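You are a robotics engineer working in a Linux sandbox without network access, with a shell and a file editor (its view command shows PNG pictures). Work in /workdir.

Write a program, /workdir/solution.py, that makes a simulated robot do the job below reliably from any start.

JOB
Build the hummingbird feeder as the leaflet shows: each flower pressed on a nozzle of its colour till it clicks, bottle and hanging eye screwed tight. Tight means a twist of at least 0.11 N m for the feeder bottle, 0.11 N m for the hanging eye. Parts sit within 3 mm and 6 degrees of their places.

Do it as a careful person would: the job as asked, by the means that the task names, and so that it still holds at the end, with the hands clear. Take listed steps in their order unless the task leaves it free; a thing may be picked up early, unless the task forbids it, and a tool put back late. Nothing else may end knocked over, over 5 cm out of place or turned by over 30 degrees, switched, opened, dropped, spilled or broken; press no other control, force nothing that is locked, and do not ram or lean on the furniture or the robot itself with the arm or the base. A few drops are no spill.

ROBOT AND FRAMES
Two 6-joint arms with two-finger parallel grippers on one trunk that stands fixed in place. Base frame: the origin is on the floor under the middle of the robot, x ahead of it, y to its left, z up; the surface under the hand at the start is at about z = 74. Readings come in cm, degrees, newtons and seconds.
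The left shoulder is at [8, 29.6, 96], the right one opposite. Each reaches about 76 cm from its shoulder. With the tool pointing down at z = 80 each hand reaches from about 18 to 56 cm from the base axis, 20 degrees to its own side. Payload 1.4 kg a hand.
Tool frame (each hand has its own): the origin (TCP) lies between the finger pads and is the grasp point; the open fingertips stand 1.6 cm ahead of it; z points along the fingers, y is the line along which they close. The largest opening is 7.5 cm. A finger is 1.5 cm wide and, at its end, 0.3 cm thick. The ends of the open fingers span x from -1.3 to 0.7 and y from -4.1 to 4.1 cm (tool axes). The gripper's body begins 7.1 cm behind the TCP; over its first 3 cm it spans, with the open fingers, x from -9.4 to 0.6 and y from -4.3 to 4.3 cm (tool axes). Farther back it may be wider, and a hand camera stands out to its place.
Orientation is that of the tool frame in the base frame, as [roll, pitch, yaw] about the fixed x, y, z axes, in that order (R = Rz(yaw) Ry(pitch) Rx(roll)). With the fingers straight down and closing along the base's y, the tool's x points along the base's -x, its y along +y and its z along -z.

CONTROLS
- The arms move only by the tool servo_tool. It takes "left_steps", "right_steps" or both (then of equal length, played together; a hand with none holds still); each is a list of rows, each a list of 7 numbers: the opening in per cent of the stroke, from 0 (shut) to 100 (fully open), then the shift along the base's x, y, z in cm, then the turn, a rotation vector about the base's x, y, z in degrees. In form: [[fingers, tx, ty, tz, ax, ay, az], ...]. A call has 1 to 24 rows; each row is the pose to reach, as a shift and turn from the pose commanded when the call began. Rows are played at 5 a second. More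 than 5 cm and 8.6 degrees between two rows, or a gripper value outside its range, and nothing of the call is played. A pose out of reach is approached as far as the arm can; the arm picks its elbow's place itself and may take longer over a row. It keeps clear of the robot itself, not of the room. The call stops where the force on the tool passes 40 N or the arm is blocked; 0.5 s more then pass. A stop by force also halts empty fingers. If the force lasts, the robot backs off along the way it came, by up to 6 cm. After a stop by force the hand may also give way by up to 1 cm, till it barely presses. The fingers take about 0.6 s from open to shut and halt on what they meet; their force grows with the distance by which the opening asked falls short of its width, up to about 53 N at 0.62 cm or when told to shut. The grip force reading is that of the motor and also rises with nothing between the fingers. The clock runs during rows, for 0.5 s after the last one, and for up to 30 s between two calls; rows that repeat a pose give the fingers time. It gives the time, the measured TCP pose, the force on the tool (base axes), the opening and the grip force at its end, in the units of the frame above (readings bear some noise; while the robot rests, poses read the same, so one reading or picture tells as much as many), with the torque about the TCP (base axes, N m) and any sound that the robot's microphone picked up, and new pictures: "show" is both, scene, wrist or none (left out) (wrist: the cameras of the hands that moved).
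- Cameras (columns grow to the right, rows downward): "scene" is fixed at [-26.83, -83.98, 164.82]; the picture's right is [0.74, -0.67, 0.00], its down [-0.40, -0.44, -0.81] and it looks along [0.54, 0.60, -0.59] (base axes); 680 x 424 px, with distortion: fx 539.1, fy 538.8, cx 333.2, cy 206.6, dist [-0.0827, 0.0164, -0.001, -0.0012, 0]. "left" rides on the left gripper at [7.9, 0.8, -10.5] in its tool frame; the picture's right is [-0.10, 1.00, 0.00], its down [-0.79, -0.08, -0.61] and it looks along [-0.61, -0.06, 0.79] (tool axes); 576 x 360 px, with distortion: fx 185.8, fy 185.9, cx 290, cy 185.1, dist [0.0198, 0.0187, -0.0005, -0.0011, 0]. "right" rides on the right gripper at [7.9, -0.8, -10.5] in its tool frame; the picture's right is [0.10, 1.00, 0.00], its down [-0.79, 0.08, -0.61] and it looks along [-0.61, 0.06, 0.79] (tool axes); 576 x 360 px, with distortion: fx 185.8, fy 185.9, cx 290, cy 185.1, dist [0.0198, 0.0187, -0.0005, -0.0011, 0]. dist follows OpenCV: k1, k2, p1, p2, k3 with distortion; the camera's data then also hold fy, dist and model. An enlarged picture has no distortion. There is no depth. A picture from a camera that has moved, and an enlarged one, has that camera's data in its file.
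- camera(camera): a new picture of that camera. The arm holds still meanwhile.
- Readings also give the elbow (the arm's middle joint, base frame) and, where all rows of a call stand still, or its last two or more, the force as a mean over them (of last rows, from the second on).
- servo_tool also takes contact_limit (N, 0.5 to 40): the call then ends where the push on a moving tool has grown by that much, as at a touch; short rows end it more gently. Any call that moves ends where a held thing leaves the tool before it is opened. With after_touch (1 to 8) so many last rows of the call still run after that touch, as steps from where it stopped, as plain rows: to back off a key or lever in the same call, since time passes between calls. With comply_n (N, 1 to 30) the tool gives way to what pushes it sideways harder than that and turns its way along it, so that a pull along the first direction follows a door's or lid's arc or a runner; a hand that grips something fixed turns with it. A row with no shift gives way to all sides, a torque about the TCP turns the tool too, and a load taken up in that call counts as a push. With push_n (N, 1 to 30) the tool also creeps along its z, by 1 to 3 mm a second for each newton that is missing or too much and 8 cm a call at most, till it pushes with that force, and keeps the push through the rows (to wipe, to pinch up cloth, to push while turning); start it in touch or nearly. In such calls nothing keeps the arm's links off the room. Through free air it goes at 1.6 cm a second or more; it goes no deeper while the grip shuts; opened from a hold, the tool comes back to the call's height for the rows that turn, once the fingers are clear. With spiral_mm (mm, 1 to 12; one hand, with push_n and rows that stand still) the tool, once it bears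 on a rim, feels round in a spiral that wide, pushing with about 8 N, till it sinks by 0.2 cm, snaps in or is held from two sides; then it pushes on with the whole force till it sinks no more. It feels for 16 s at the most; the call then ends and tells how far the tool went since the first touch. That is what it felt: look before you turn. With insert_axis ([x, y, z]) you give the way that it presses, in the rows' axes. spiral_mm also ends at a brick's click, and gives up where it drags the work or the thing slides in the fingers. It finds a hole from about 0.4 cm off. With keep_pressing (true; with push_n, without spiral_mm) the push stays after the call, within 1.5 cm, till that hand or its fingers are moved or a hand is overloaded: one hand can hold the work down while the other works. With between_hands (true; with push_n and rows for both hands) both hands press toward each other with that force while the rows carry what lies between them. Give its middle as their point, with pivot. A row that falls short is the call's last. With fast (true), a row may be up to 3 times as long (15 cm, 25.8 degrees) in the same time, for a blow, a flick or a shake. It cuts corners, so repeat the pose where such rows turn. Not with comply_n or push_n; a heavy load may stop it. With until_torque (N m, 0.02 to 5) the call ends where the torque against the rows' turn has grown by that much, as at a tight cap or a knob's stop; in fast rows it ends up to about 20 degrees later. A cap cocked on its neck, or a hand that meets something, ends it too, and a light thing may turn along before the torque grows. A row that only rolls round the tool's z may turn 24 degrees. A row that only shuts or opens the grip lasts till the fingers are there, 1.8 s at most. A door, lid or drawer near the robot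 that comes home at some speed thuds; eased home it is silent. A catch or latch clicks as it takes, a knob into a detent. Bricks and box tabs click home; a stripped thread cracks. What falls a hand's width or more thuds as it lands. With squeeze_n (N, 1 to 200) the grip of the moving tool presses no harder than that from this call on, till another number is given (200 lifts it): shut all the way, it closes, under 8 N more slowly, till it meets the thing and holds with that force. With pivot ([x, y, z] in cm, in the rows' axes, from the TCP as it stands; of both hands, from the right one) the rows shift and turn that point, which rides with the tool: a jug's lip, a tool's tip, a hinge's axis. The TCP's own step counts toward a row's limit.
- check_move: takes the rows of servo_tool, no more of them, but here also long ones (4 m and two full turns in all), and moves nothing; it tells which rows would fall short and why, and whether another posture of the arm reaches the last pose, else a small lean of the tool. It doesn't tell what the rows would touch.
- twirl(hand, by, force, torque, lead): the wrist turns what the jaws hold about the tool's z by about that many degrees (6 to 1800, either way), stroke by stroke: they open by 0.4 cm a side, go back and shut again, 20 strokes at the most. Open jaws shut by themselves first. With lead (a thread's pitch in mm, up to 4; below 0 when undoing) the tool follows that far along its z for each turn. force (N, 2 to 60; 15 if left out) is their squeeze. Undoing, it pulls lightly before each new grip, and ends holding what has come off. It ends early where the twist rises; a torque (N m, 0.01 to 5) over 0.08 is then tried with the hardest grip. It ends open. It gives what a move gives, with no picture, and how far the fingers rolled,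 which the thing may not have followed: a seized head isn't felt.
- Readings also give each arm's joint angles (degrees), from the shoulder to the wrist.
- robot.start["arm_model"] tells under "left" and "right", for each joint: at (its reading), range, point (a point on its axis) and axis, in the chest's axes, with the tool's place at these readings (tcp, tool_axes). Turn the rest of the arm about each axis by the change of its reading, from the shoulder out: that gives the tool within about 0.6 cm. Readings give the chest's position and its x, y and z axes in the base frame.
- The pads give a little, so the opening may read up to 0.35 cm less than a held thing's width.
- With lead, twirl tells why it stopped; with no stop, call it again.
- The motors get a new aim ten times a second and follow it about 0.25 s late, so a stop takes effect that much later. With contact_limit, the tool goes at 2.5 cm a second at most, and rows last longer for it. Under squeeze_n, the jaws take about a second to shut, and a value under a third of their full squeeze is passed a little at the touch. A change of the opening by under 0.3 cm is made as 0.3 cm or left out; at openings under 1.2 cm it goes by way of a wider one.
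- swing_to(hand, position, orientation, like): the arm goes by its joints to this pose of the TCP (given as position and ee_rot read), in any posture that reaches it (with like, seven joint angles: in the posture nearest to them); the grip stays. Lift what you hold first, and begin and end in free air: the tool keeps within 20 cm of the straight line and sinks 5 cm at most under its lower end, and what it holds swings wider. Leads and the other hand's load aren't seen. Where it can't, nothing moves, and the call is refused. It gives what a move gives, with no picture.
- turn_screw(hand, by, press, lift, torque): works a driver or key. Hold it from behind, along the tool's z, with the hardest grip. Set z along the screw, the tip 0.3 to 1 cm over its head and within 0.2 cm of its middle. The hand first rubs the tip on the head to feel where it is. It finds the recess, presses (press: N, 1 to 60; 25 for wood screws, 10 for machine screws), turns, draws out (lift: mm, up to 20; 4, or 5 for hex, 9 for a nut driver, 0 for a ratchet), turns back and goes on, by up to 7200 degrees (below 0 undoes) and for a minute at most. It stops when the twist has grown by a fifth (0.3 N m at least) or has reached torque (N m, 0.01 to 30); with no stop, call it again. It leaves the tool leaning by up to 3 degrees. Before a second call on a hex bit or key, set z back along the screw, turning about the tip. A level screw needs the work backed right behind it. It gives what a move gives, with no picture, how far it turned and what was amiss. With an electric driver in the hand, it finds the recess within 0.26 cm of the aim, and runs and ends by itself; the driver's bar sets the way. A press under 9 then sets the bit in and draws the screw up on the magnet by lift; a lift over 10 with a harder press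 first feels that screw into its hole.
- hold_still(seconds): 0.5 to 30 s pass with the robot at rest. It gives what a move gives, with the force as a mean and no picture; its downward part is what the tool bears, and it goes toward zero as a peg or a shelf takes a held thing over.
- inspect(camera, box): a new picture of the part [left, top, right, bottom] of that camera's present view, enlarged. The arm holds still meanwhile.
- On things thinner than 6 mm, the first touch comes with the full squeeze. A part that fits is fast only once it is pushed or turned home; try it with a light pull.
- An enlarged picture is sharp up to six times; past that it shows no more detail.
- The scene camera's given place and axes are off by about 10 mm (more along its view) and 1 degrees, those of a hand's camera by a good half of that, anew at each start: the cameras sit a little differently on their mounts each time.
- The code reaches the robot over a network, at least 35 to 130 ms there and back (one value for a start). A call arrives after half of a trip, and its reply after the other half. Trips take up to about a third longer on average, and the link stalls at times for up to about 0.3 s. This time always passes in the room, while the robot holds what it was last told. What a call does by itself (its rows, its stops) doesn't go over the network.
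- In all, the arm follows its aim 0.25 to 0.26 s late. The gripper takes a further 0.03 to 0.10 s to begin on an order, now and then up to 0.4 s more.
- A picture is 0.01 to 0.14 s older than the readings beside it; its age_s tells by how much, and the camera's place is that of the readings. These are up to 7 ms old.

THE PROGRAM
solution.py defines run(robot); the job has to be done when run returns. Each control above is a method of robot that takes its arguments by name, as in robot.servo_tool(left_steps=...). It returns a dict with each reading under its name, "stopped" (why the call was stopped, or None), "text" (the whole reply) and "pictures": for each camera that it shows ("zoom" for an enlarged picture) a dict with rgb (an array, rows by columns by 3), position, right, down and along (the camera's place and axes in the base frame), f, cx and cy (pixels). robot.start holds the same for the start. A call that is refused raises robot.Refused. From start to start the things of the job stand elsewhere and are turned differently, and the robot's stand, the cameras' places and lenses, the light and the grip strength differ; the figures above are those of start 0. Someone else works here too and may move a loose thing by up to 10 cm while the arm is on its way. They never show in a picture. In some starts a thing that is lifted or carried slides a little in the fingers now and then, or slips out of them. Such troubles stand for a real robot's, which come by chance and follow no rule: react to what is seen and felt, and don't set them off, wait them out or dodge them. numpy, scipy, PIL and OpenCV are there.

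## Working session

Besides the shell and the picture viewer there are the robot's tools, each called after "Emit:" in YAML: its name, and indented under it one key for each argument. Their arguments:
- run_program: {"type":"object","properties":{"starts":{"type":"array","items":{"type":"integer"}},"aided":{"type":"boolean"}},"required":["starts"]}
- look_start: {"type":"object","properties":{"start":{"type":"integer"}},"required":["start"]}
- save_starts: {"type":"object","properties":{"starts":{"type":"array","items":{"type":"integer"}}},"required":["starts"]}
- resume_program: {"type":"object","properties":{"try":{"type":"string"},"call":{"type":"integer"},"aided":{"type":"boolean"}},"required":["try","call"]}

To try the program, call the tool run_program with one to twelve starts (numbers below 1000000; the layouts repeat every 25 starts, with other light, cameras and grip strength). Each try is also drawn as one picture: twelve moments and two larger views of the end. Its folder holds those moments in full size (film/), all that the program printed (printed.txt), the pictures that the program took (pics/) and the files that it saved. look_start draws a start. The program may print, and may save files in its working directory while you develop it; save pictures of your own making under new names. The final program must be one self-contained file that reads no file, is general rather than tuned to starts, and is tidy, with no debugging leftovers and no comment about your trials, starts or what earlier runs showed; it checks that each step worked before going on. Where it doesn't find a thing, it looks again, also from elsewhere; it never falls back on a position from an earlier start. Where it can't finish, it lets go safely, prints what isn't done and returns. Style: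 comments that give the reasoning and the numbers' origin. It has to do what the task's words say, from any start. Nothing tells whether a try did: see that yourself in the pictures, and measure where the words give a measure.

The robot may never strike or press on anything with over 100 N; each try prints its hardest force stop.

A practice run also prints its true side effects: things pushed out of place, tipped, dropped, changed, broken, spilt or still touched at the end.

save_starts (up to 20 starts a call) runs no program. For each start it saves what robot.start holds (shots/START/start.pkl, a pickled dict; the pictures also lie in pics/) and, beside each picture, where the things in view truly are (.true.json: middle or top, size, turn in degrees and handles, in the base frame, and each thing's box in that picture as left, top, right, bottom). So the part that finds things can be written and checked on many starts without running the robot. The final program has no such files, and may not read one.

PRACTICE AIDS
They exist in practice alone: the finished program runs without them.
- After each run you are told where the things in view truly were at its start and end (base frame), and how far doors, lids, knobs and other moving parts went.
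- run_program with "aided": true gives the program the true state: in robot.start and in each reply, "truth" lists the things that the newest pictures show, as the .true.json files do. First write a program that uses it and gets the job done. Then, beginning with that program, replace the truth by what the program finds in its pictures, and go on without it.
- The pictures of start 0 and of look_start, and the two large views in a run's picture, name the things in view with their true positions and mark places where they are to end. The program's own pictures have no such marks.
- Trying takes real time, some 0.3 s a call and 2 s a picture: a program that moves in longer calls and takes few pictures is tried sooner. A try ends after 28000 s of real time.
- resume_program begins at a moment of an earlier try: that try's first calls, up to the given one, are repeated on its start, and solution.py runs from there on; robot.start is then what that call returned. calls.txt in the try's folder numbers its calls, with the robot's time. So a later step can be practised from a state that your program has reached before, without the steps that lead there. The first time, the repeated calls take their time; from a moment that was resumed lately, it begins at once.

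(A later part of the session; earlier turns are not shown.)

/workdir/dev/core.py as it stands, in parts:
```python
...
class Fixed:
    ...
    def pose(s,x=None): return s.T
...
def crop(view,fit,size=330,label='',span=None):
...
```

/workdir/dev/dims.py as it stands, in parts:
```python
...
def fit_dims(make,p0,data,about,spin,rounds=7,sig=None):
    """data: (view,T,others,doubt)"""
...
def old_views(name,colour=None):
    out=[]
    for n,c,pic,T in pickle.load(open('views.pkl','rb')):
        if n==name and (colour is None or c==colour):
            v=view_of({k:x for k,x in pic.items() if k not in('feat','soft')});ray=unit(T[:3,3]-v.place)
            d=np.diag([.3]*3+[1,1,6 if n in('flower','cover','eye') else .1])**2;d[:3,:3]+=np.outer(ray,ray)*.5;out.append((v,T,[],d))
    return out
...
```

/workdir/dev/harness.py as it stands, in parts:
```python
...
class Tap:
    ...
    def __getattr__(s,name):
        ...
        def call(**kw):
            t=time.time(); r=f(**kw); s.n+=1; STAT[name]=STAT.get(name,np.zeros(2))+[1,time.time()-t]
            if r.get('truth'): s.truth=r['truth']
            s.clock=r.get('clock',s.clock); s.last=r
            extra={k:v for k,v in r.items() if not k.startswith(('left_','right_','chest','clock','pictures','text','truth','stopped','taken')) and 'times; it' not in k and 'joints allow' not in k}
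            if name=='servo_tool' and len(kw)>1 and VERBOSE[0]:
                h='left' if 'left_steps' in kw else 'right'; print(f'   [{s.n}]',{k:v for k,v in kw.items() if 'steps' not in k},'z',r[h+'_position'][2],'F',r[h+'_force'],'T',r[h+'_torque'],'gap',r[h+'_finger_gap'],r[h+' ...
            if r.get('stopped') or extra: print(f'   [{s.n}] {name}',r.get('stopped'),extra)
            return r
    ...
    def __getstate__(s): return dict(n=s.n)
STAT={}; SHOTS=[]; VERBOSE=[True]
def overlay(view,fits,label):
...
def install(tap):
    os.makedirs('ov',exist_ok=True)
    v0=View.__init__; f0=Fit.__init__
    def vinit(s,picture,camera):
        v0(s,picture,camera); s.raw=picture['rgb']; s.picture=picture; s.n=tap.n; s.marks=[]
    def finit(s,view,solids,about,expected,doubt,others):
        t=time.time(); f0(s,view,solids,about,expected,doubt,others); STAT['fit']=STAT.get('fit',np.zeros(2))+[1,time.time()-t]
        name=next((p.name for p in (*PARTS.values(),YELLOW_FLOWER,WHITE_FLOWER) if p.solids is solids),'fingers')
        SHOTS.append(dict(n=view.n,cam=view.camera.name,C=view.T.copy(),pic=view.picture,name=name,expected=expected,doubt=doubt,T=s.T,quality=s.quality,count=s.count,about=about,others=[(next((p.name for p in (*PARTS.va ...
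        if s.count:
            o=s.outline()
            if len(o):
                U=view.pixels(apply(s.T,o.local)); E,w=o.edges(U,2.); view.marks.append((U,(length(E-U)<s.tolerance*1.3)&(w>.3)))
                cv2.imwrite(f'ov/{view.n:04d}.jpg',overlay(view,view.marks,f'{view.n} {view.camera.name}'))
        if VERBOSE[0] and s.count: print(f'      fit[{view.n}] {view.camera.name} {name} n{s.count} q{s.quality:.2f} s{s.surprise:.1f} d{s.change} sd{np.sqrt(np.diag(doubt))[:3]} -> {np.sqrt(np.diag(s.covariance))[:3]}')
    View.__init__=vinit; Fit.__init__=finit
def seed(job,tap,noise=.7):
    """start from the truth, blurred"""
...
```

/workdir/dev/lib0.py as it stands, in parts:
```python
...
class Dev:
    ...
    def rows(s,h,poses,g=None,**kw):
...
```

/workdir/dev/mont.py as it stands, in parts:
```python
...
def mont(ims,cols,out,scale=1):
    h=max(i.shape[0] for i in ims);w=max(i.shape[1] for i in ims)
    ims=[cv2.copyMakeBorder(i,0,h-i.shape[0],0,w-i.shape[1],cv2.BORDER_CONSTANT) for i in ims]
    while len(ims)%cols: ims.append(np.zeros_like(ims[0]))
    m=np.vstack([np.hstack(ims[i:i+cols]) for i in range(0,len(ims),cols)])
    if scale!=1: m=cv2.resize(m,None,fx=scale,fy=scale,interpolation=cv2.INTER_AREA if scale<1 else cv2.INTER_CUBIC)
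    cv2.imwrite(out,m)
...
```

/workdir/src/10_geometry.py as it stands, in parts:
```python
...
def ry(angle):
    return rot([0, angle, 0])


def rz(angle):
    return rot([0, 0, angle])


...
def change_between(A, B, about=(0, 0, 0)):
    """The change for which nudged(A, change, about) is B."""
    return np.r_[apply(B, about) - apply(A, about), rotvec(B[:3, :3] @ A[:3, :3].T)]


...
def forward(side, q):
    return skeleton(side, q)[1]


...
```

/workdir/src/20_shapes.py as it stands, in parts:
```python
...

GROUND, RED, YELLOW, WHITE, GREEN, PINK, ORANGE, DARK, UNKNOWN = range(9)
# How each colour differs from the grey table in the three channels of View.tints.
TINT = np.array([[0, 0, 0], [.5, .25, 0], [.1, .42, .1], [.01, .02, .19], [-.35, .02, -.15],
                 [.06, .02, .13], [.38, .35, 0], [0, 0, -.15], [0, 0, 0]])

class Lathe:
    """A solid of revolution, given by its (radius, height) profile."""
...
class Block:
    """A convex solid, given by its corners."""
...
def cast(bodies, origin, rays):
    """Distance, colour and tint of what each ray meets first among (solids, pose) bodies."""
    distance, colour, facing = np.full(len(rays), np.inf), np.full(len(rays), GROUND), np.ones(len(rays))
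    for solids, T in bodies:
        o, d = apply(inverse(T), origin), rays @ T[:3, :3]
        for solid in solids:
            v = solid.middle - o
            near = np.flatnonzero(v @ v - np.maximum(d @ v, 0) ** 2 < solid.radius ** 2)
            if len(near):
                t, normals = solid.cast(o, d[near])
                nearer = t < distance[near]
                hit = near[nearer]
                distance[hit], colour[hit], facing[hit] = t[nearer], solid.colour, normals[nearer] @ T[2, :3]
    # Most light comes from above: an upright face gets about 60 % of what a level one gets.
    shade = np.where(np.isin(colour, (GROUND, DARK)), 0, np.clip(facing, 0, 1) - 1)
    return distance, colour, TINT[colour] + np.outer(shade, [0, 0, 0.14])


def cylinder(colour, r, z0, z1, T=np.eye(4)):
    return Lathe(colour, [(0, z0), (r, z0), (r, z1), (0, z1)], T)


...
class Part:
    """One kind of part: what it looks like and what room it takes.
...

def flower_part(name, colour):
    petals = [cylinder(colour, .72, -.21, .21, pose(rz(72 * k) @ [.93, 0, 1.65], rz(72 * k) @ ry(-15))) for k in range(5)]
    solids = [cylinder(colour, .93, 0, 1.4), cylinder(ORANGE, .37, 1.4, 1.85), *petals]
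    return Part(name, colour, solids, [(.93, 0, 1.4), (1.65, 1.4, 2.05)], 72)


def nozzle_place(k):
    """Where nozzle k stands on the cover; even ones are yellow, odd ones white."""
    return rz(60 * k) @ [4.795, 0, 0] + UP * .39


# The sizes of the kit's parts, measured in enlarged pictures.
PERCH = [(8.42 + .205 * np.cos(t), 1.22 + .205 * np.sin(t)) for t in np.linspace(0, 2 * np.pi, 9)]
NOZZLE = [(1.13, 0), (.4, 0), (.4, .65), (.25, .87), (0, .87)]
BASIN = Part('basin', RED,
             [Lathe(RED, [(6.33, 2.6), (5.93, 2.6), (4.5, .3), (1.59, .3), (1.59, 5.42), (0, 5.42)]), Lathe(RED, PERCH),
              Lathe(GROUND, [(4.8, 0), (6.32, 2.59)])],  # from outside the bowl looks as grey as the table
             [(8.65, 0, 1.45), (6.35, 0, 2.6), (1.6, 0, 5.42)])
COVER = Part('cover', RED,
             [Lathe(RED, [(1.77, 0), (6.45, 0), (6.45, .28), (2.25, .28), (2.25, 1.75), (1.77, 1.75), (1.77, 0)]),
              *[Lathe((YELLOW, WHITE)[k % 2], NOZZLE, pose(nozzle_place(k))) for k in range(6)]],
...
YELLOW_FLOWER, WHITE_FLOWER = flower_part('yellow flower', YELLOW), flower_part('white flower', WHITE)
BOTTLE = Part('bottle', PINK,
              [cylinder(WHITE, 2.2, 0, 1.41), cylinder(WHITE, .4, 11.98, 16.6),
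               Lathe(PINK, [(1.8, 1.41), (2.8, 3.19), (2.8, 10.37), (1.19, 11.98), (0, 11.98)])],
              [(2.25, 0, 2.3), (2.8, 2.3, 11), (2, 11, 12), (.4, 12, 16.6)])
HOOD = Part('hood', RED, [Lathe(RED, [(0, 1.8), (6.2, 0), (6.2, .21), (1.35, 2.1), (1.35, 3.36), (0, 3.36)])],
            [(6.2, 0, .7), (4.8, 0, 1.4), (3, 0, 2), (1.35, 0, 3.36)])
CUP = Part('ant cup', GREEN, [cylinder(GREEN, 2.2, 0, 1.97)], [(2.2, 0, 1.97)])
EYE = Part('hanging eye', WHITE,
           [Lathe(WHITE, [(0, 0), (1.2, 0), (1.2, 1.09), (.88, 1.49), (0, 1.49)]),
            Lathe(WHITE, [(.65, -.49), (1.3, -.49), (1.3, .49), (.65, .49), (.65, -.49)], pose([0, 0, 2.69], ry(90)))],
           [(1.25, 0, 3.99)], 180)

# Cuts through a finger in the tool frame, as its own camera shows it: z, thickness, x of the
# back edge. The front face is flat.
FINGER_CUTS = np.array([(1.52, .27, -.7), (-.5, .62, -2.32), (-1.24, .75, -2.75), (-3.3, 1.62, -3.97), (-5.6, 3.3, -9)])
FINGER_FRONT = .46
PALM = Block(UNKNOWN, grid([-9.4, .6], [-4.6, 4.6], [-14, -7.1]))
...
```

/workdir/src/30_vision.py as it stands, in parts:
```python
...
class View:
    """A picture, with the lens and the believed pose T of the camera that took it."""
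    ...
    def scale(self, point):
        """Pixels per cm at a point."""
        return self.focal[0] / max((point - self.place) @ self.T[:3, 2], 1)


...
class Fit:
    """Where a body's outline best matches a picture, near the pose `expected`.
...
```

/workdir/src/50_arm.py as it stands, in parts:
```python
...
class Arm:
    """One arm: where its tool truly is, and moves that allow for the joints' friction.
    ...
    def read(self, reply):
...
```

View /workdir/start0/pics/000_scene.png

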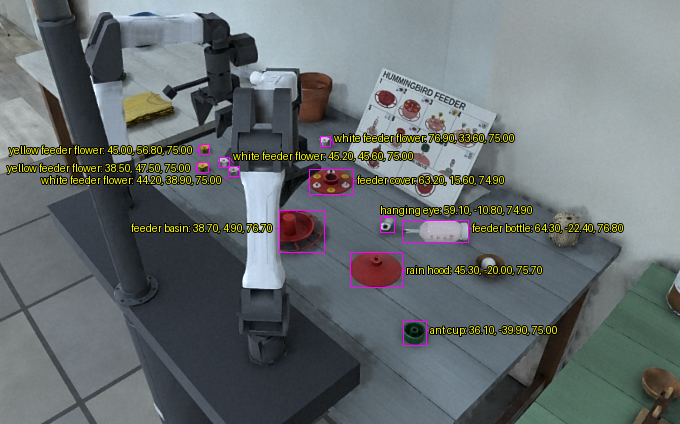

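```bash
cd /workdir; python3 - <<'E'
import re
p='src/20_shapes.py'; s=open(p).read()
a=s.index("def flower_part"); b=s.index("def nozzle_place")
s=s[:a]+'''def flower_part(name, colour):
    arc = np.radians(np.linspace(-86, 86, 9))
    petal = np.array([(0, 0, 1.46)] + [(.915 + .74 * np.cos(t), .74 * np.sin(t), z) for t in arc for z in (1.58, 2.03)])
    solids = [cylinder(colour, .9, 0, 1.46), cylinder(ORANGE, .355, 1.46, 1.85)]
    solids += [Block(colour, petal @ rz(72 * k).T) for k in range(5)]
    return Part(name, colour, solids, [(.9, 0, 1.46), (1.65, 1.46, 2.03)], 72)


'''+s[b:]
s=s.replace("PERCH = [(8.42 + .205 * np.cos(t), 1.22 + .205 * np.sin(t))","PERCH = [(8.42 + .2 * np.cos(t), 1.25 + .2 * np.sin(t))")
s=s.replace("NOZZLE = [(1.13, 0), (.4, 0), (.4, .65), (.25, .87), (0, .87)]","NOZZLE = [(1.13, 0), (.39, 0), (.39, .67), (.25, .86), (0, .86)]")
s=s.replace("[(6.33, 2.6), (5.93, 2.6), (4.5, .3), (1.59, .3), (1.59, 5.42), (0, 5.42)]","[(6.33, 2.62), (5.93, 2.62), (4.5, .38), (1.6, .38), (1.6, 5.42), (0, 5.42)]").replace("(6.32, 2.59)","(6.32, 2.61)")
s=s.replace("(2.25, .28), (2.25, 1.75), (1.77, 1.75)","(2.23, .28), (2.23, 1.72), (1.77, 1.72)").replace("UP * .39","UP * .4")
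s=s.replace("cylinder(WHITE, 2.2, 0, 1.41), cylinder(WHITE, .4, 11.98, 16.6)","cylinder(WHITE, 2.21, 0, 1.42), cylinder(WHITE, .41, 12, 16.6)").replace("[(1.8, 1.41), (2.8, 3.19), (2.8, 10.37), (1.19, 11.98), (0, 11.98)]","[(1.8, 1.42), (2.81, 3.2), (2.81, 10.4), (1.2, 12), (0, 12)]")
s=s.replace("(6.2, .21), (1.35, 2.1), (1.35, 3.36), (0, 3.36)","(6.2, .2), (1.36, 2.1), (1.36, 3.33), (0, 3.33)").replace("cylinder(GREEN, 2.2, 0, 1.97)","cylinder(GREEN, 2.2, 0, 1.93)")
s=s.replace("np.isin(colour, (GROUND, DARK))","np.isin(colour, (GROUND, DARK, PINK))")
open(p,'w').write(s)
E
cd dev; cat > d3.py <<'E'
from dims import *
ims=[]
for name,col,part in (('flower',YELLOW,YELLOW_FLOWER),('flower',WHITE,WHITE_FLOWER),('bottle',None,BOTTLE),('eye',None,EYE),('cup',None,CUP),('hood',None,HOOD)):
    data=old_views(name,col); fits=[Fit(v,part.solids,part.middle,T,d,o) for v,T,o,d in data]
    print(name,np.array([f.quality for f in fits]),[f.count for f in fits])
    best=sorted(range(len(data)),key=lambda i:-data[i][0].scale(data[i][1][:3,3]))
    ims+=[crop(data[i][0],fits[i],240) for i in (best[0],best[1],best[-1])]
mont(ims,6,'../pics/a.png')
E
python3 d3.py
```

```text
flower [0.82 0.83 0.89] [102, 100, 99]
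flower [0.98 0.92 0.86 0.95] [59, 61, 61, 203]
bottle [0.94 0.97 0.92 0.95 0.92] [208, 175, 194, 176, 182]
eye [0.62 0.6  0.65 0.68 0.63] [131, 121, 112, 178, 214]
cup [0.43 0.44 0.52 0.74 0.73] [181, 119, 167, 155, 190]
hood [0.82 0.88 0.89 0.94 0.81] [247, 213, 232, 245, 217]
```

View /workdir/pics/a.png

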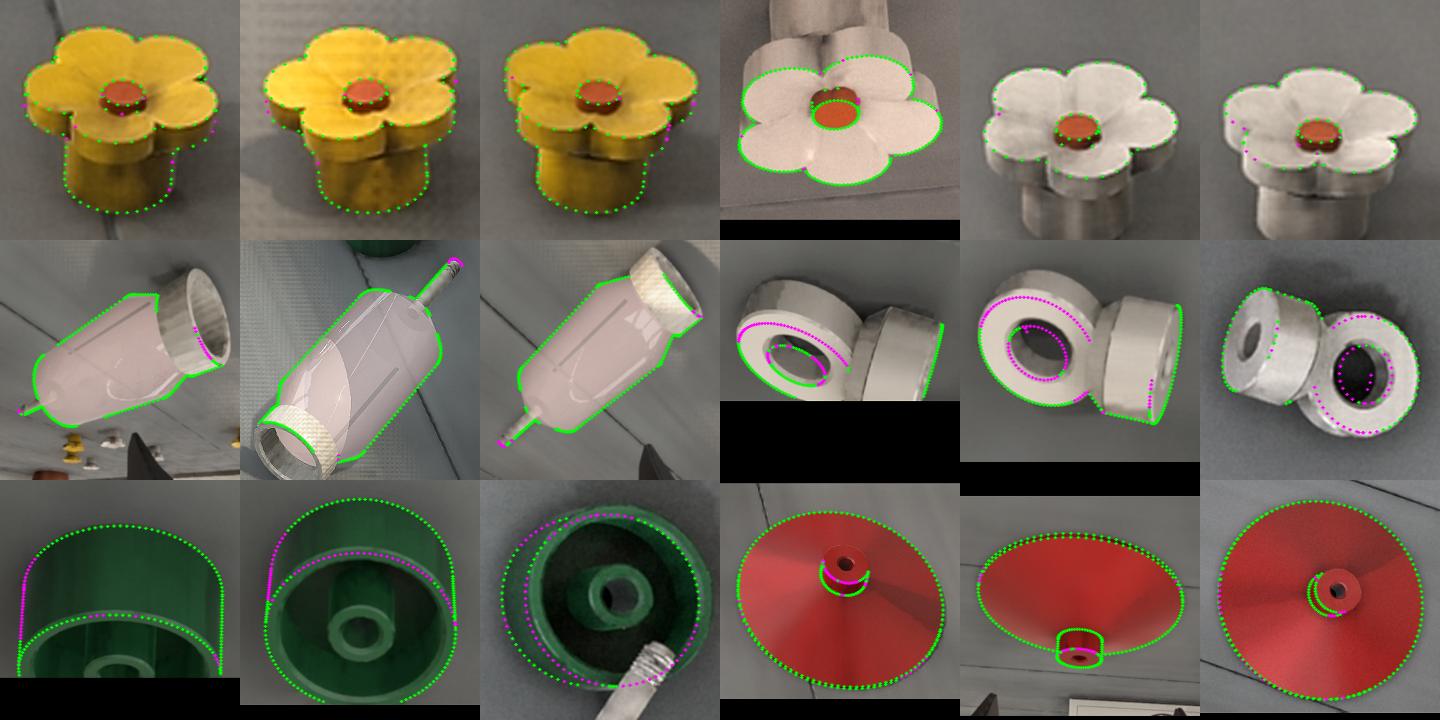

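```bash
cd /workdir; sed -i 's/np.isin(colour, (GROUND, DARK, PINK))/np.isin(colour, (GROUND, DARK, PINK, GREEN))/' src/20_shapes.py; cd dev; cat > d3.py <<'E'
from dims import *
ims=[]
def eye(d): return [Lathe(WHITE,[(0,0),(d.nut,0),(d.nut,d.nz),(d.neck,d.kz),(0,d.kz)]),Lathe(WHITE,[(d.hole,-d.t),(d.f,-d.t),(d.r,-d.c),(d.r,d.c),(d.f,d.t),(d.hole,d.t),(d.hole,-d.t)],pose([0,0,d.z],ry(90)))]
data=old_views('eye');fits=fit_dims(eye,dict(nut=1.2,nz=1.09,neck=.88,kz=1.49,hole=.78,t=.49,f=1.24,c=.1,r=1.37,z=2.68),data,EYE.middle,True,7,dict(c=.01,nut=.02))
ims+=[crop(d[0],f,280) for d,f in zip(data,fits)]
data=old_views('cup'); fits=[Fit(v,CUP.solids,CUP.middle,T,d,o) for v,T,o,d in data]; print([f.quality for f in fits])
ims+=[crop(d[0],f,280) for d,f in zip(data,fits)]
mont(ims,5,'../pics/a.png')
E
python3 d3.py
```

```text
{'nut': 1.188, 'nz': 1.015, 'neck': 0.905, 'kz': 1.476, 'hole': 0.786, 't': 0.422, 'f': 1.358, 'c': 0.101, 'r': 1.406, 'z': 2.668} 
 sd [0.008, 0.025, 0.021, 0.022, 0.007, 0.015, 0.008, 0.01, 0.017, 0.014] 
 q [0.72 0.88 0.82 0.88 0.89]
[np.float64(0.4925373134328358), np.float64(0.4939759036144578), np.float64(0.5645161290322581), np.float64(0.8113207547169812), np.float64(0.7887323943661971)]
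```

View /workdir/pics/a.png

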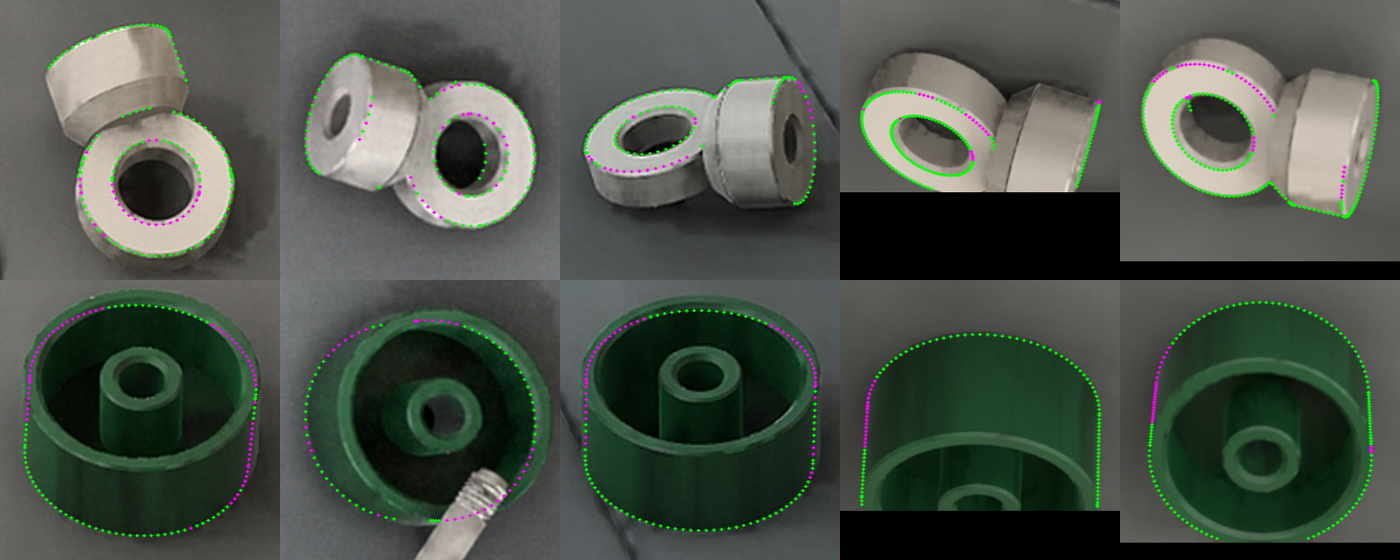

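```bash
cd /workdir; python3 - <<'E'
p='src/20_shapes.py'; s=open(p).read()
s=s.replace("GROUND, RED, YELLOW, WHITE, GREEN, PINK, ORANGE, DARK, UNKNOWN = range(9)","GROUND, RED, YELLOW, WHITE, GREEN, DARK_GREEN, PINK, ORANGE, DARK, UNKNOWN = range(10)")
s=s.replace("[.01, .02, .19], [-.35, .02, -.15],\n                 [.06","[.01, .02, .19], [-.24, .02, -.08],\n                 [-.32, .02, -.3], [.06")
s=s.replace("(GROUND, DARK, PINK, GREEN)","(GROUND, DARK, PINK, GREEN, DARK_GREEN)")
a=s.index("CUP = Part"); b=s.index("# Cuts through")
s=s[:a]+'''CUP = Part('ant cup', GREEN,
           [Lathe(GREEN, [(0, 0), (2.2, 0), (2.2, 1.9), (1.98, 1.9)]), Lathe(GREEN, [(.74, 1.9), (.45, 1.9)]),
            Lathe(DARK_GREEN, [(1.98, 1.9), (1.98, .3), (.74, .3), (.74, 1.9)]), Lathe(DARK_GREEN, [(.45, 1.9), (.45, 0)])],
           [(2.2, 0, 1.9)])
RING = [(.79, -.43), (1.35, -.43), (1.41, -.1), (1.41, .1), (1.35, .43), (.79, .43), (.79, -.43)]
EYE = Part('hanging eye', WHITE,
           [Lathe(WHITE, [(0, 0), (1.2, 0), (1.2, 1.04), (.9, 1.48), (0, 1.48)]), Lathe(WHITE, RING, pose([0, 0, 2.67], ry(90)))],
           [(1.3, 0, 3.99)], 180)

'''+s[b:]
open(p,'w').write(s)
E
cd dev; cat > d3.py <<'E'
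from dims import *
ims=[]
def cup(d): return [Lathe(GREEN, [(0, 0), (d.r, 0), (d.r, d.h), (d.ri, d.h)]), Lathe(GREEN, [(d.b, d.bh), (d.bi, d.bh)]),Lathe(DARK_GREEN, [(d.ri, d.h), (d.ri, .3), (d.b, .3), (d.b, d.bh)]), Lathe(DARK_GREEN, [(d.bi, d.bh), (d.bi, 0)])]
data=old_views('cup');fits=fit_dims(cup,dict(r=2.2,h=1.9,ri=1.98,b=.74,bi=.45,bh=1.9),data,CUP.middle,True,6,dict(r=.01))
ims+=[crop(d[0],f,280) for d,f in zip(data,fits)]
mont(ims,5,'../pics/a.png')
E
python3 d3.py; cd ..; dev/mk x3.py
```

```text
{'r': 2.245, 'h': 1.869, 'ri': 1.937, 'b': 0.789, 'bi': 0.451, 'bh': 1.907} 
 sd [0.007, 0.01, 0.007, 0.004, 0.004, 0.01] 
 q [0.45 0.75 0.73 0.93 0.81]
```

View /workdir/pics/a.png

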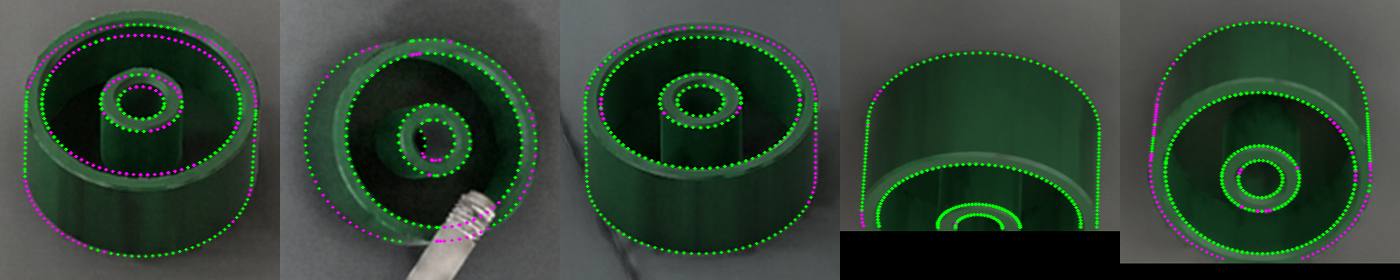

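Emit:
resume_program:
  try: "010_start10"
  call: 77
  aided: true

```text
start 10: the program ran to its end; ended at 176 s after 31 calls; force stops 0; side effects: feeder cover is still touched; picture: runs/012_start10/film.png
truly, at the start (base frame, cm): feeder basin middle [34.2, 1.1, 76.7], turned -49.0 degrees; feeder cover middle [63.6, 5.3, 74.9], turned 80.0 degrees; rain hood middle [63.2, -15.2, 75.7], turned -91.0 degrees; ant cup middle [42.8, -22.2, 75.0], turned -12.0 degrees; yellow feeder flower middle [58.8, 18.0, 75.0], turned -136.0 degrees; white feeder flower middle [32.9, 17.4, 75.0], turned -37.0 degrees; yellow feeder flower middle [56.0, 31.7, 75.0], turned 20.0 degrees; white feeder flower middle [28.5, 37.0, 75.0], turned 98.0 degrees; yellow feeder flower middle [50.8, 41.0, 75.0], turned -179.0 degrees; white feeder flower middle [67.6, 35.3, 75.0], turned 25.0 degrees; feeder bottle middle [38.5, -34.3, 76.8], turned 39.0 degrees; hanging eye middle [51.7, -10.0, 74.9], turned -126.0 degrees
truly, at the end (base frame, cm): feeder basin middle [33.8, 9.9, 77.8], turned -66.0 degrees; feeder cover middle [33.8, 10.2, 78.6], turned 27.0 degrees; rain hood middle [63.2, -15.2, 75.7], turned -91.0 degrees; ant cup middle [42.8, -22.2, 75.0], turned -12.0 degrees; yellow feeder flower middle [58.8, 18.0, 75.0], turned -136.0 degrees; white feeder flower middle [32.9, 18.8, 75.0], turned -37.0 degrees; yellow feeder flower middle [56.0, 31.7, 75.0], turned 20.0 degrees; white feeder flower middle [34.0, 15.0, 78.0], turned -45.0 degrees; yellow feeder flower middle [50.8, 41.0, 75.0], turned -179.0 degrees; white feeder flower middle [67.6, 35.3, 75.0], turned 25.0 degrees; feeder bottle middle [38.5, -34.3, 76.8], turned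 39.0 degrees; hanging eye middle [51.7, -10.0, 74.9], turned -126.0 degrees; corner post middle [40.3, -84.4, 80.3], turned 0.0 degrees
Traceback (most recent call last):
  File "solution.py", line 1257, in run
    try: experiment(robot)
         ~~~~~~~~~~^^^^^^^
  File "solution.py", line 1282, in experiment
    job.pick(arm,f); show_truth(tap,'white')
    ~~~~~~~~^^^^^^^
  File "solution.py", line 1109, in pick
    raise Trouble(f'the {thing.name} is not where it was')
<run_path>.Trouble: the white flower is not where it was
```

```bash
cd /workdir; cut -c1-330 runs/012_start10/log.txt; dev/ov 012 4 400 0-200
```

```text
      fit[79] left white flower n111 q0.89 s2.7 d[-0.47 -0.57  0.45  0.32  0.12 -0.08] sd[0.34 0.36 0.2 ] -> [0.03 0.03 0.07]
      fit[81] left white flower n109 q0.88 s2.4 d[ 0.02 -0.16  0.12 -0.04 -0.   -0.09] sd[0.07 0.07 0.11] -> [0.03 0.03 0.07]
   [84] {'squeeze_n': 20} z 76.7 F [0.6, 0.0, 2.1] T [0.02, 0.02, 0.01] gap 2.99 16.1
      fit[86] left white flower n110 q0.74 s0.5 d[-0.02  0.02 -0.04 -0.16 -0.02  0.45] sd[0.1  0.14 0.16] -> [0.04 0.05 0.07]
   truth: white feeder flower [32.9, 17.4, 75.0] y-37.0 t0; white feeder flower [28.8, 37.2, 78.3] y98.0 t1; white feeder flower [67.6, 35.3, 75.0] y25.0 t0
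      fit[88] left basin n268 q0.76 s1.6 d[ 0.16 -0.38  0.11  0.26 -0.08 -0.  ] sd[0.34 0.35 0.16] -> [0.02 0.02 0.03]
      fit[88] left cover n200 q0.77 s1.6 d[-0.01  0.04  0.15  0.1  -0.02 -0.2 ] sd[0.16 0.17 0.1 ] -> [0.03 0.04 0.06]
      fit[88] left white flower n70 q0.75 s0.6 d[-0.03  0.01 -0.   -0.03  0.09 -0.02] sd[0.05 0.07 0.09] -> [0.03 0.06 0.08]
      fit[91] left basin n228 q0.74 s1.2 d[ 0.03 -0.1  -0.04 -0.03  0.06  0.01] sd[0.07 0.08 0.09] -> [0.02 0.02 0.03]
      fit[91] left cover n209 q0.83 s1.2 d[-0.01  0.    0.09  0.05  0.08 -0.08] sd[0.07 0.08 0.08] -> [0.02 0.03 0.04]
      fit[91] left white flower n70 q0.68 s0.5 d[-0.02  0.   -0.01 -0.1   0.01 -0.03] sd[0.05 0.07 0.09] -> [0.03 0.06 0.08]
rel [0.09 0.09 1.66] tilt 0.5358705431262121
rel [0.04 0.04 1.45]
      fit[93] left white flower n139 q0.75 s0.8 d[ 0.02 -0.    0.01 -0.26 -0.05  0.04] sd[0.04 0.07 0.08] -> [0.02 0.04 0.05]
rel [0.03 0.03 1.46]
   truth: feeder cover [30.6, -4.4, 77.5] y50.0 t0; white feeder flower [32.9, 17.4, 75.0] y-37.0 t0; white feeder flower [28.9, 0.1, 79.3] y-22.0 t1; white feeder flower [67.6, 35.3, 75.0] y25.0 t0
   [94] {'contact_limit': 4} z 80.24 F [0.6, 0.3, -0.4] T [-0.04, 0.0, -0.01] gap 2.99 16.1
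   [94] servo_tool stopped in row 8 (left hand): the force on the tool changed by as much as was asked; the commanded pose now lies on the row's line, as far along as the tool got {}
rel [0.01 0.11 0.45]
   truth: feeder cover [30.5, -4.5, 77.5] y50.0 t0; white feeder flower [32.9, 17.4, 75.0] y-37.0 t0; white feeder flower [28.8, 0.1, 78.3] y-22.0 t1; white feeder flower [67.6, 35.3, 75.0] y25.0 t0
   [96] {'push_n': 8} z 80.08 F [0.2, 0.3, 4.7] T [0.02, 0.07, 0.03] gap 2.99 16.3
rel [-0.05 -0.03  0.29]
   truth: feeder cover [30.6, -4.5, 77.5] y51.0 t0; white feeder flower [32.9, 17.4, 75.0] y-37.0 t0; white feeder flower [28.8, 0.0, 78.2] y-22.0 t1; white feeder flower [67.6, 35.3, 75.0] y25.0 t0
   [98] {'push_n': 15} z 79.87 F [0.0, 1.8, 11.2] T [-0.13, 0.1, 0.01] gap 2.99 16.3
   [98] servo_tool None {'heard': 'snap'}
rel [-0.04 -0.02  0.08]
   truth: feeder cover [30.6, -4.5, 77.5] y51.0 t0; white feeder flower [32.9, 17.4, 75.0] y-37.0 t0; white feeder flower [28.8, 0.1, 78.1] y-22.0 t0; white feeder flower [67.6, 35.3, 75.0] y25.0 t0
   [100] {'push_n': 22} z 79.8 F [-1.1, 2.7, 17.8] T [-0.02, 0.05, 0.02] gap 2.99 17.1
rel [-0.04 -0.    0.01]
   truth: feeder cover [30.6, -4.5, 77.5] y51.0 t0; white feeder flower [32.9, 17.4, 75.0] y-37.0 t0; white feeder flower [28.8, 0.1, 78.0] y-22.0 t0; white feeder flower [67.6, 35.3, 75.0] y25.0 t0
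   [102] {'push_n': 30} z 79.25 F [-2.1, 3.3, 22.8] T [0.08, 0.03, -0.01] gap 3.02 18.5
rel [-0.07 -0.   -0.54]
   truth: feeder cover [30.6, -4.5, 77.5] y51.0 t0; white feeder flower [32.9, 17.4, 75.0] y-37.0 t0; white feeder flower [28.8, 0.1, 78.0] y-22.0 t0; white feeder flower [67.6, 35.3, 75.0] y25.0 t0
      fit[106] left basin n202 q0.76 s0.7 d[ 0.05 -0.09 -0.    0.09 -0.19  0.  ] sd[0.31 0.31 0.09] -> [0.02 0.01 0.03]
      fit[106] left cover n227 q0.69 s1.5 d[-0.02  0.04  0.06 -0.12  0.05  0.41] sd[0.07 0.09 0.08] -> [0.02 0.03 0.04]
      fit[106] left white flower n73 q0.72 s2.3 d[ 0.03 -0.04  0.46 -0.34 -0.2  -0.31] sd[0.21 0.21 0.21] -> [0.05 0.1  0.12]
   truth: feeder basin [30.5, -4.4, 76.7] y-60.0 t0; feeder cover [30.5, -4.5, 77.5] y51.0 t0; white feeder flower [32.9, 17.4, 75.0] y-37.0 t0; white feeder flower [28.8, 0.1, 78.0] y-22.0 t0; white feeder flower [67.6, 35.3, 75.0] y25.0 t0
[-0.09 -0.07 -0.11]
      fit[108] left white flower n106 q0.11 s0.7 d[-0.08 -0.05 -0.03 -0.02  0.04  0.58] sd[0.17 0.16 0.13] -> [0.06 0.06 0.1 ]
Traceback (most recent call last):
  File "solution.py", line 1257, in run
    try: experiment(robot)
         ~~~~~~~~~~^^^^^^^
  File "solution.py", line 1282, in experiment
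    job.pick(arm,f); show_truth(tap,'white')
    ~~~~~~~~^^^^^^^
  File "solution.py", line 1109, in pick
    raise Trouble(f'the {thing.name} is not where it was')
<run_path>.Trouble: the white flower is not where it was

stat {'servo_tool': [18.0, 60.0], 'inspect': [10.0, 12.0], 'fit': [14.0, 1.0], 'camera': [3.0, 4.0]} real 77
13 
```

View /workdir/pics/a.png

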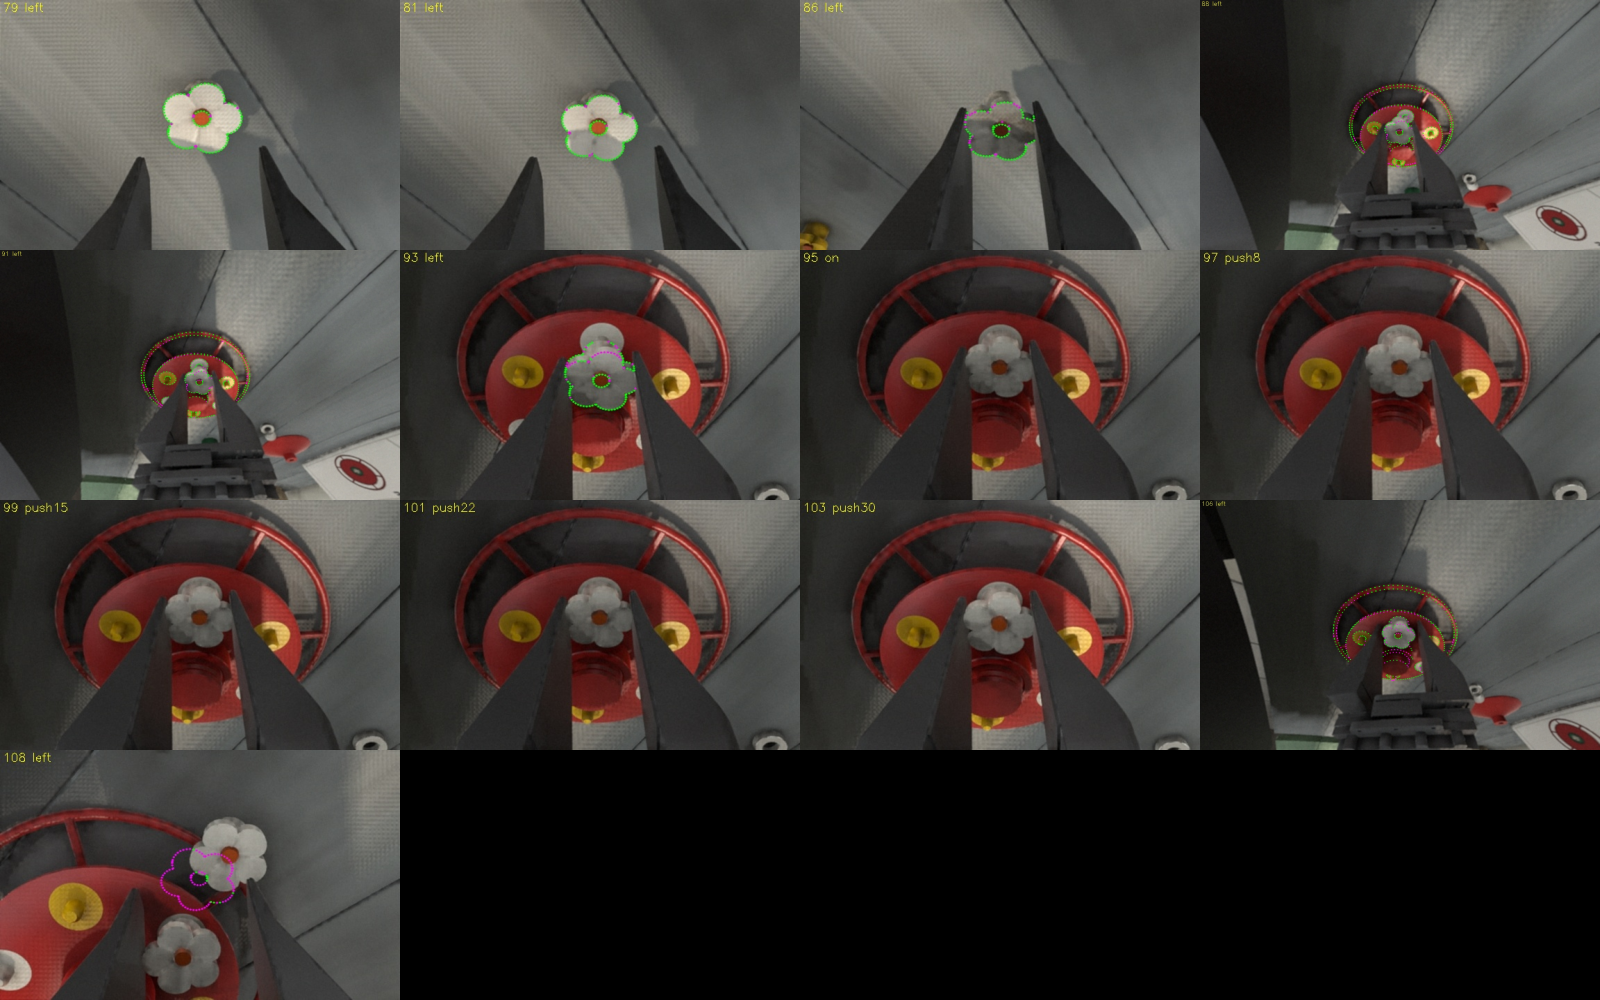

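```bash
cd /workdir; sed -n '/^9[4-9]\b/,$p' runs/012_start10/calls.txt | cut -c1-260 | head -30; ls runs/012_start10; head -c 600 runs/012_start10/calls.txt
```

```text
94 162.0 s servo_tool
95 162.2 s inspect
96 163.6 s servo_tool
97 163.8 s inspect
98 165.2 s servo_tool
99 165.4 s inspect
100 166.9 s servo_tool
101 167.0 s inspect
102 168.5 s servo_tool
103 168.7 s inspect
104 170.6 s servo_tool
105 172.5 s servo_tool
106 172.7 s camera
107 175.8 s servo_tool
108 175.9 s inspect
calls.txt
film
film.png
log.txt
ov
pics
printed.txt
shots.pkl
solution.py
1 3.6 s servo_tool
2 8.5 s servo_tool
3 8.7 s camera
4 12.2 s servo_tool
5 13.1 s servo_tool
6 14.1 s servo_tool
7 15.2 s servo_tool
8 16.2 s servo_tool
9 17.4 s servo_tool
10 17.7 s inspect
11 19.4 s servo_tool
12 19.6 s inspect
13 22.3 s servo_tool
14 22.4 s camera
15 25.4 s servo_tool
16 25.5 s camera
17 28.3 s servo_tool
18 28.5 s camera
19 34.3 s servo_tool
20 37.8 s servo_tool
21 38.7 s servo_tool
22 39.7 s servo_tool
23 40.8 s servo_tool
24 41.8 s servo_tool
25 43.1 s servo_tool
26 43.2 s inspect
27 45.0 s servo_tool
28 45.3 s inspect
29 48.0 s servo_tool
30 48.2 s camera
31 51.5 s serv
```

```bash
cd /workdir; python3 - <<'E'
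p='dev/harness.py'; s=open(p).read()
s=s.replace("    View.__init__=vinit; Fit.__init__=finit\n","""    s0=Arm.send
    def send(s,poses,**o):
        r=s0(s,poses,**o)
        if TRACE[0]:
            h=s.side; d=change_between(poses[-1],forward(h,s.q))
            print(f'   [{tap.n}] {h[0]} n{len(poses)} at{s.place} off{d[:3]} F{r[h+"_force"]} T{r[h+"_torque"]} g{s.gap}',o or '',r.get('heard') or '')
        return r
    Arm.send=send
    View.__init__=vinit; Fit.__init__=finit
""").replace("VERBOSE=[True]","VERBOSE=[True]; TRACE=[True]").replace("if name=='servo_tool' and len(kw)>1 and VERBOSE[0]:","if name in('twirl','hold_still'):").replace("h='left' if 'left_steps' in kw else 'right'; print","h=kw.get('hand','right'); print")
open(p,'w').write(s)
E
cat > dev/x4.py <<'E'
def experiment(robot):
    r=robot.start; print(r['text'][:1500])
    def go(rows,**kw):
        r=robot.servo_tool(left_steps=rows,**kw); print(kw,rows[-1],r['left_position'],r['left_force'],r['left_finger_gap']); return r
    print(robot.hold_still(seconds=1)['text'][:400])
    go([[0,0,0,0,0,0,0]]*3)
    go([[56,0,0,0,0,0,0]]*3)
    for k in range(4): go([[56,0,0,1,0,0,0]]*2)
E
dev/mk x4.py
```

```text
(no output)
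```

Emit:
resume_program:
  try: "012_start10"
  call: 102

```text
start 10: the program ran to its end; ended at 178 s after 7 calls; force stops 0; side effects: feeder cover is still touched; picture: runs/013_start10/film.png
truly, at the start (base frame, cm): feeder basin middle [34.2, 1.1, 76.7], turned -49.0 degrees; feeder cover middle [63.6, 5.3, 74.9], turned 80.0 degrees; rain hood middle [63.2, -15.2, 75.7], turned -91.0 degrees; ant cup middle [42.8, -22.2, 75.0], turned -12.0 degrees; yellow feeder flower middle [58.8, 18.0, 75.0], turned -136.0 degrees; white feeder flower middle [32.9, 17.4, 75.0], turned -37.0 degrees; yellow feeder flower middle [56.0, 31.7, 75.0], turned 20.0 degrees; white feeder flower middle [28.5, 37.0, 75.0], turned 98.0 degrees; yellow feeder flower middle [50.8, 41.0, 75.0], turned -179.0 degrees; white feeder flower middle [67.6, 35.3, 75.0], turned 25.0 degrees; feeder bottle middle [38.5, -34.3, 76.8], turned 39.0 degrees; hanging eye middle [51.7, -10.0, 74.9], turned -126.0 degrees
truly, at the end (base frame, cm): feeder basin middle [30.5, -4.4, 76.7], turned -60.0 degrees; feeder cover middle [30.5, -4.5, 77.5], turned 51.0 degrees; rain hood middle [63.2, -15.2, 75.7], turned -91.0 degrees; ant cup middle [42.8, -22.2, 75.0], turned -12.0 degrees; yellow feeder flower middle [58.8, 18.0, 75.0], turned -136.0 degrees; yellow feeder flower middle [56.0, 31.7, 75.0], turned 20.0 degrees; yellow feeder flower middle [50.8, 41.0, 75.0], turned -179.0 degrees; white feeder flower middle [67.6, 35.3, 75.0], turned 25.0 degrees; feeder bottle middle [38.5, -34.3, 76.8], turned 39.0 degrees; hanging eye middle [51.7, -10.0, 74.9], turned -126.0 degrees
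{} [56, 0, 0, 1, 0, 0, 0] [28.57, -0.84, 78.8] [2.2, -3.3, 3.8] 4.18
stat {} real 18
```

```bash
cd /workdir; cut -c1-300 runs/013_start10/log.txt | grep -v "^right\|^chest"
```

```text
clock: 168.5
left_position: [28.35, -0.56, 79.25]
left_ee_rot: [-179.6, 0.2, 122.2]
left_force: [-2.6, 3.1, 23.0]
left_mean force: [-1.92, 2.64, 22.44]
left_torque: [0.07, 0.04, 0.02]
left_finger_gap: 3.02
left_finger_force: 18.6
left_joint angles: [54.1, 43.0, 0.0, 89.2, 47.6, 89.6, -3.7]
left_elbow: [17.71, 13.79, 115.31]
left joints allow a turn about the tool's z of: [120.0, -120.0]
clock: 170.2
left_position: [28.36, -0.57, 79.17]
left_ee_rot: [-179.6, 0.2, 122.2]
left_force: [-2.9, 2.1, 22.4]
left_mean force: [-1.69, 2.31, 22.99]
left_torque: [0.07, 0.1, -0.01]
left_finger_gap: 2.99
left_finger_force: 16.6
left_joint angles: [54.1, 43.1, 0.0, 89.2, 47.5, 89.6, -3.7]
left_elbow: [17.8, 13.81, 115.28]

{} [0, 0, 0, 0, 0, 0, 0] [28.36, -0.57, 79.17] [-2.0, 1.8, 23.2] 2.98
{} [56, 0, 0, 0, 0, 0, 0] [28.47, -0.57, 79.42] [1.1, -0.2, 0.2] 4.19
{} [56, 0, 0, 1, 0, 0, 0] [28.56, -0.85, 78.67] [-0.9, 1.2, 16.8] 4.17
{} [56, 0, 0, 1, 0, 0, 0] [28.57, -0.84, 78.72] [0.8, -1.6, 12.8] 4.18
{} [56, 0, 0, 1, 0, 0, 0] [28.58, -0.84, 78.75] [1.5, -1.3, 9.2] 4.18
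{} [56, 0, 0, 1, 0, 0, 0] [28.57, -0.84, 78.8] [2.2, -3.3, 3.8] 4.18
stat {} real 18
```

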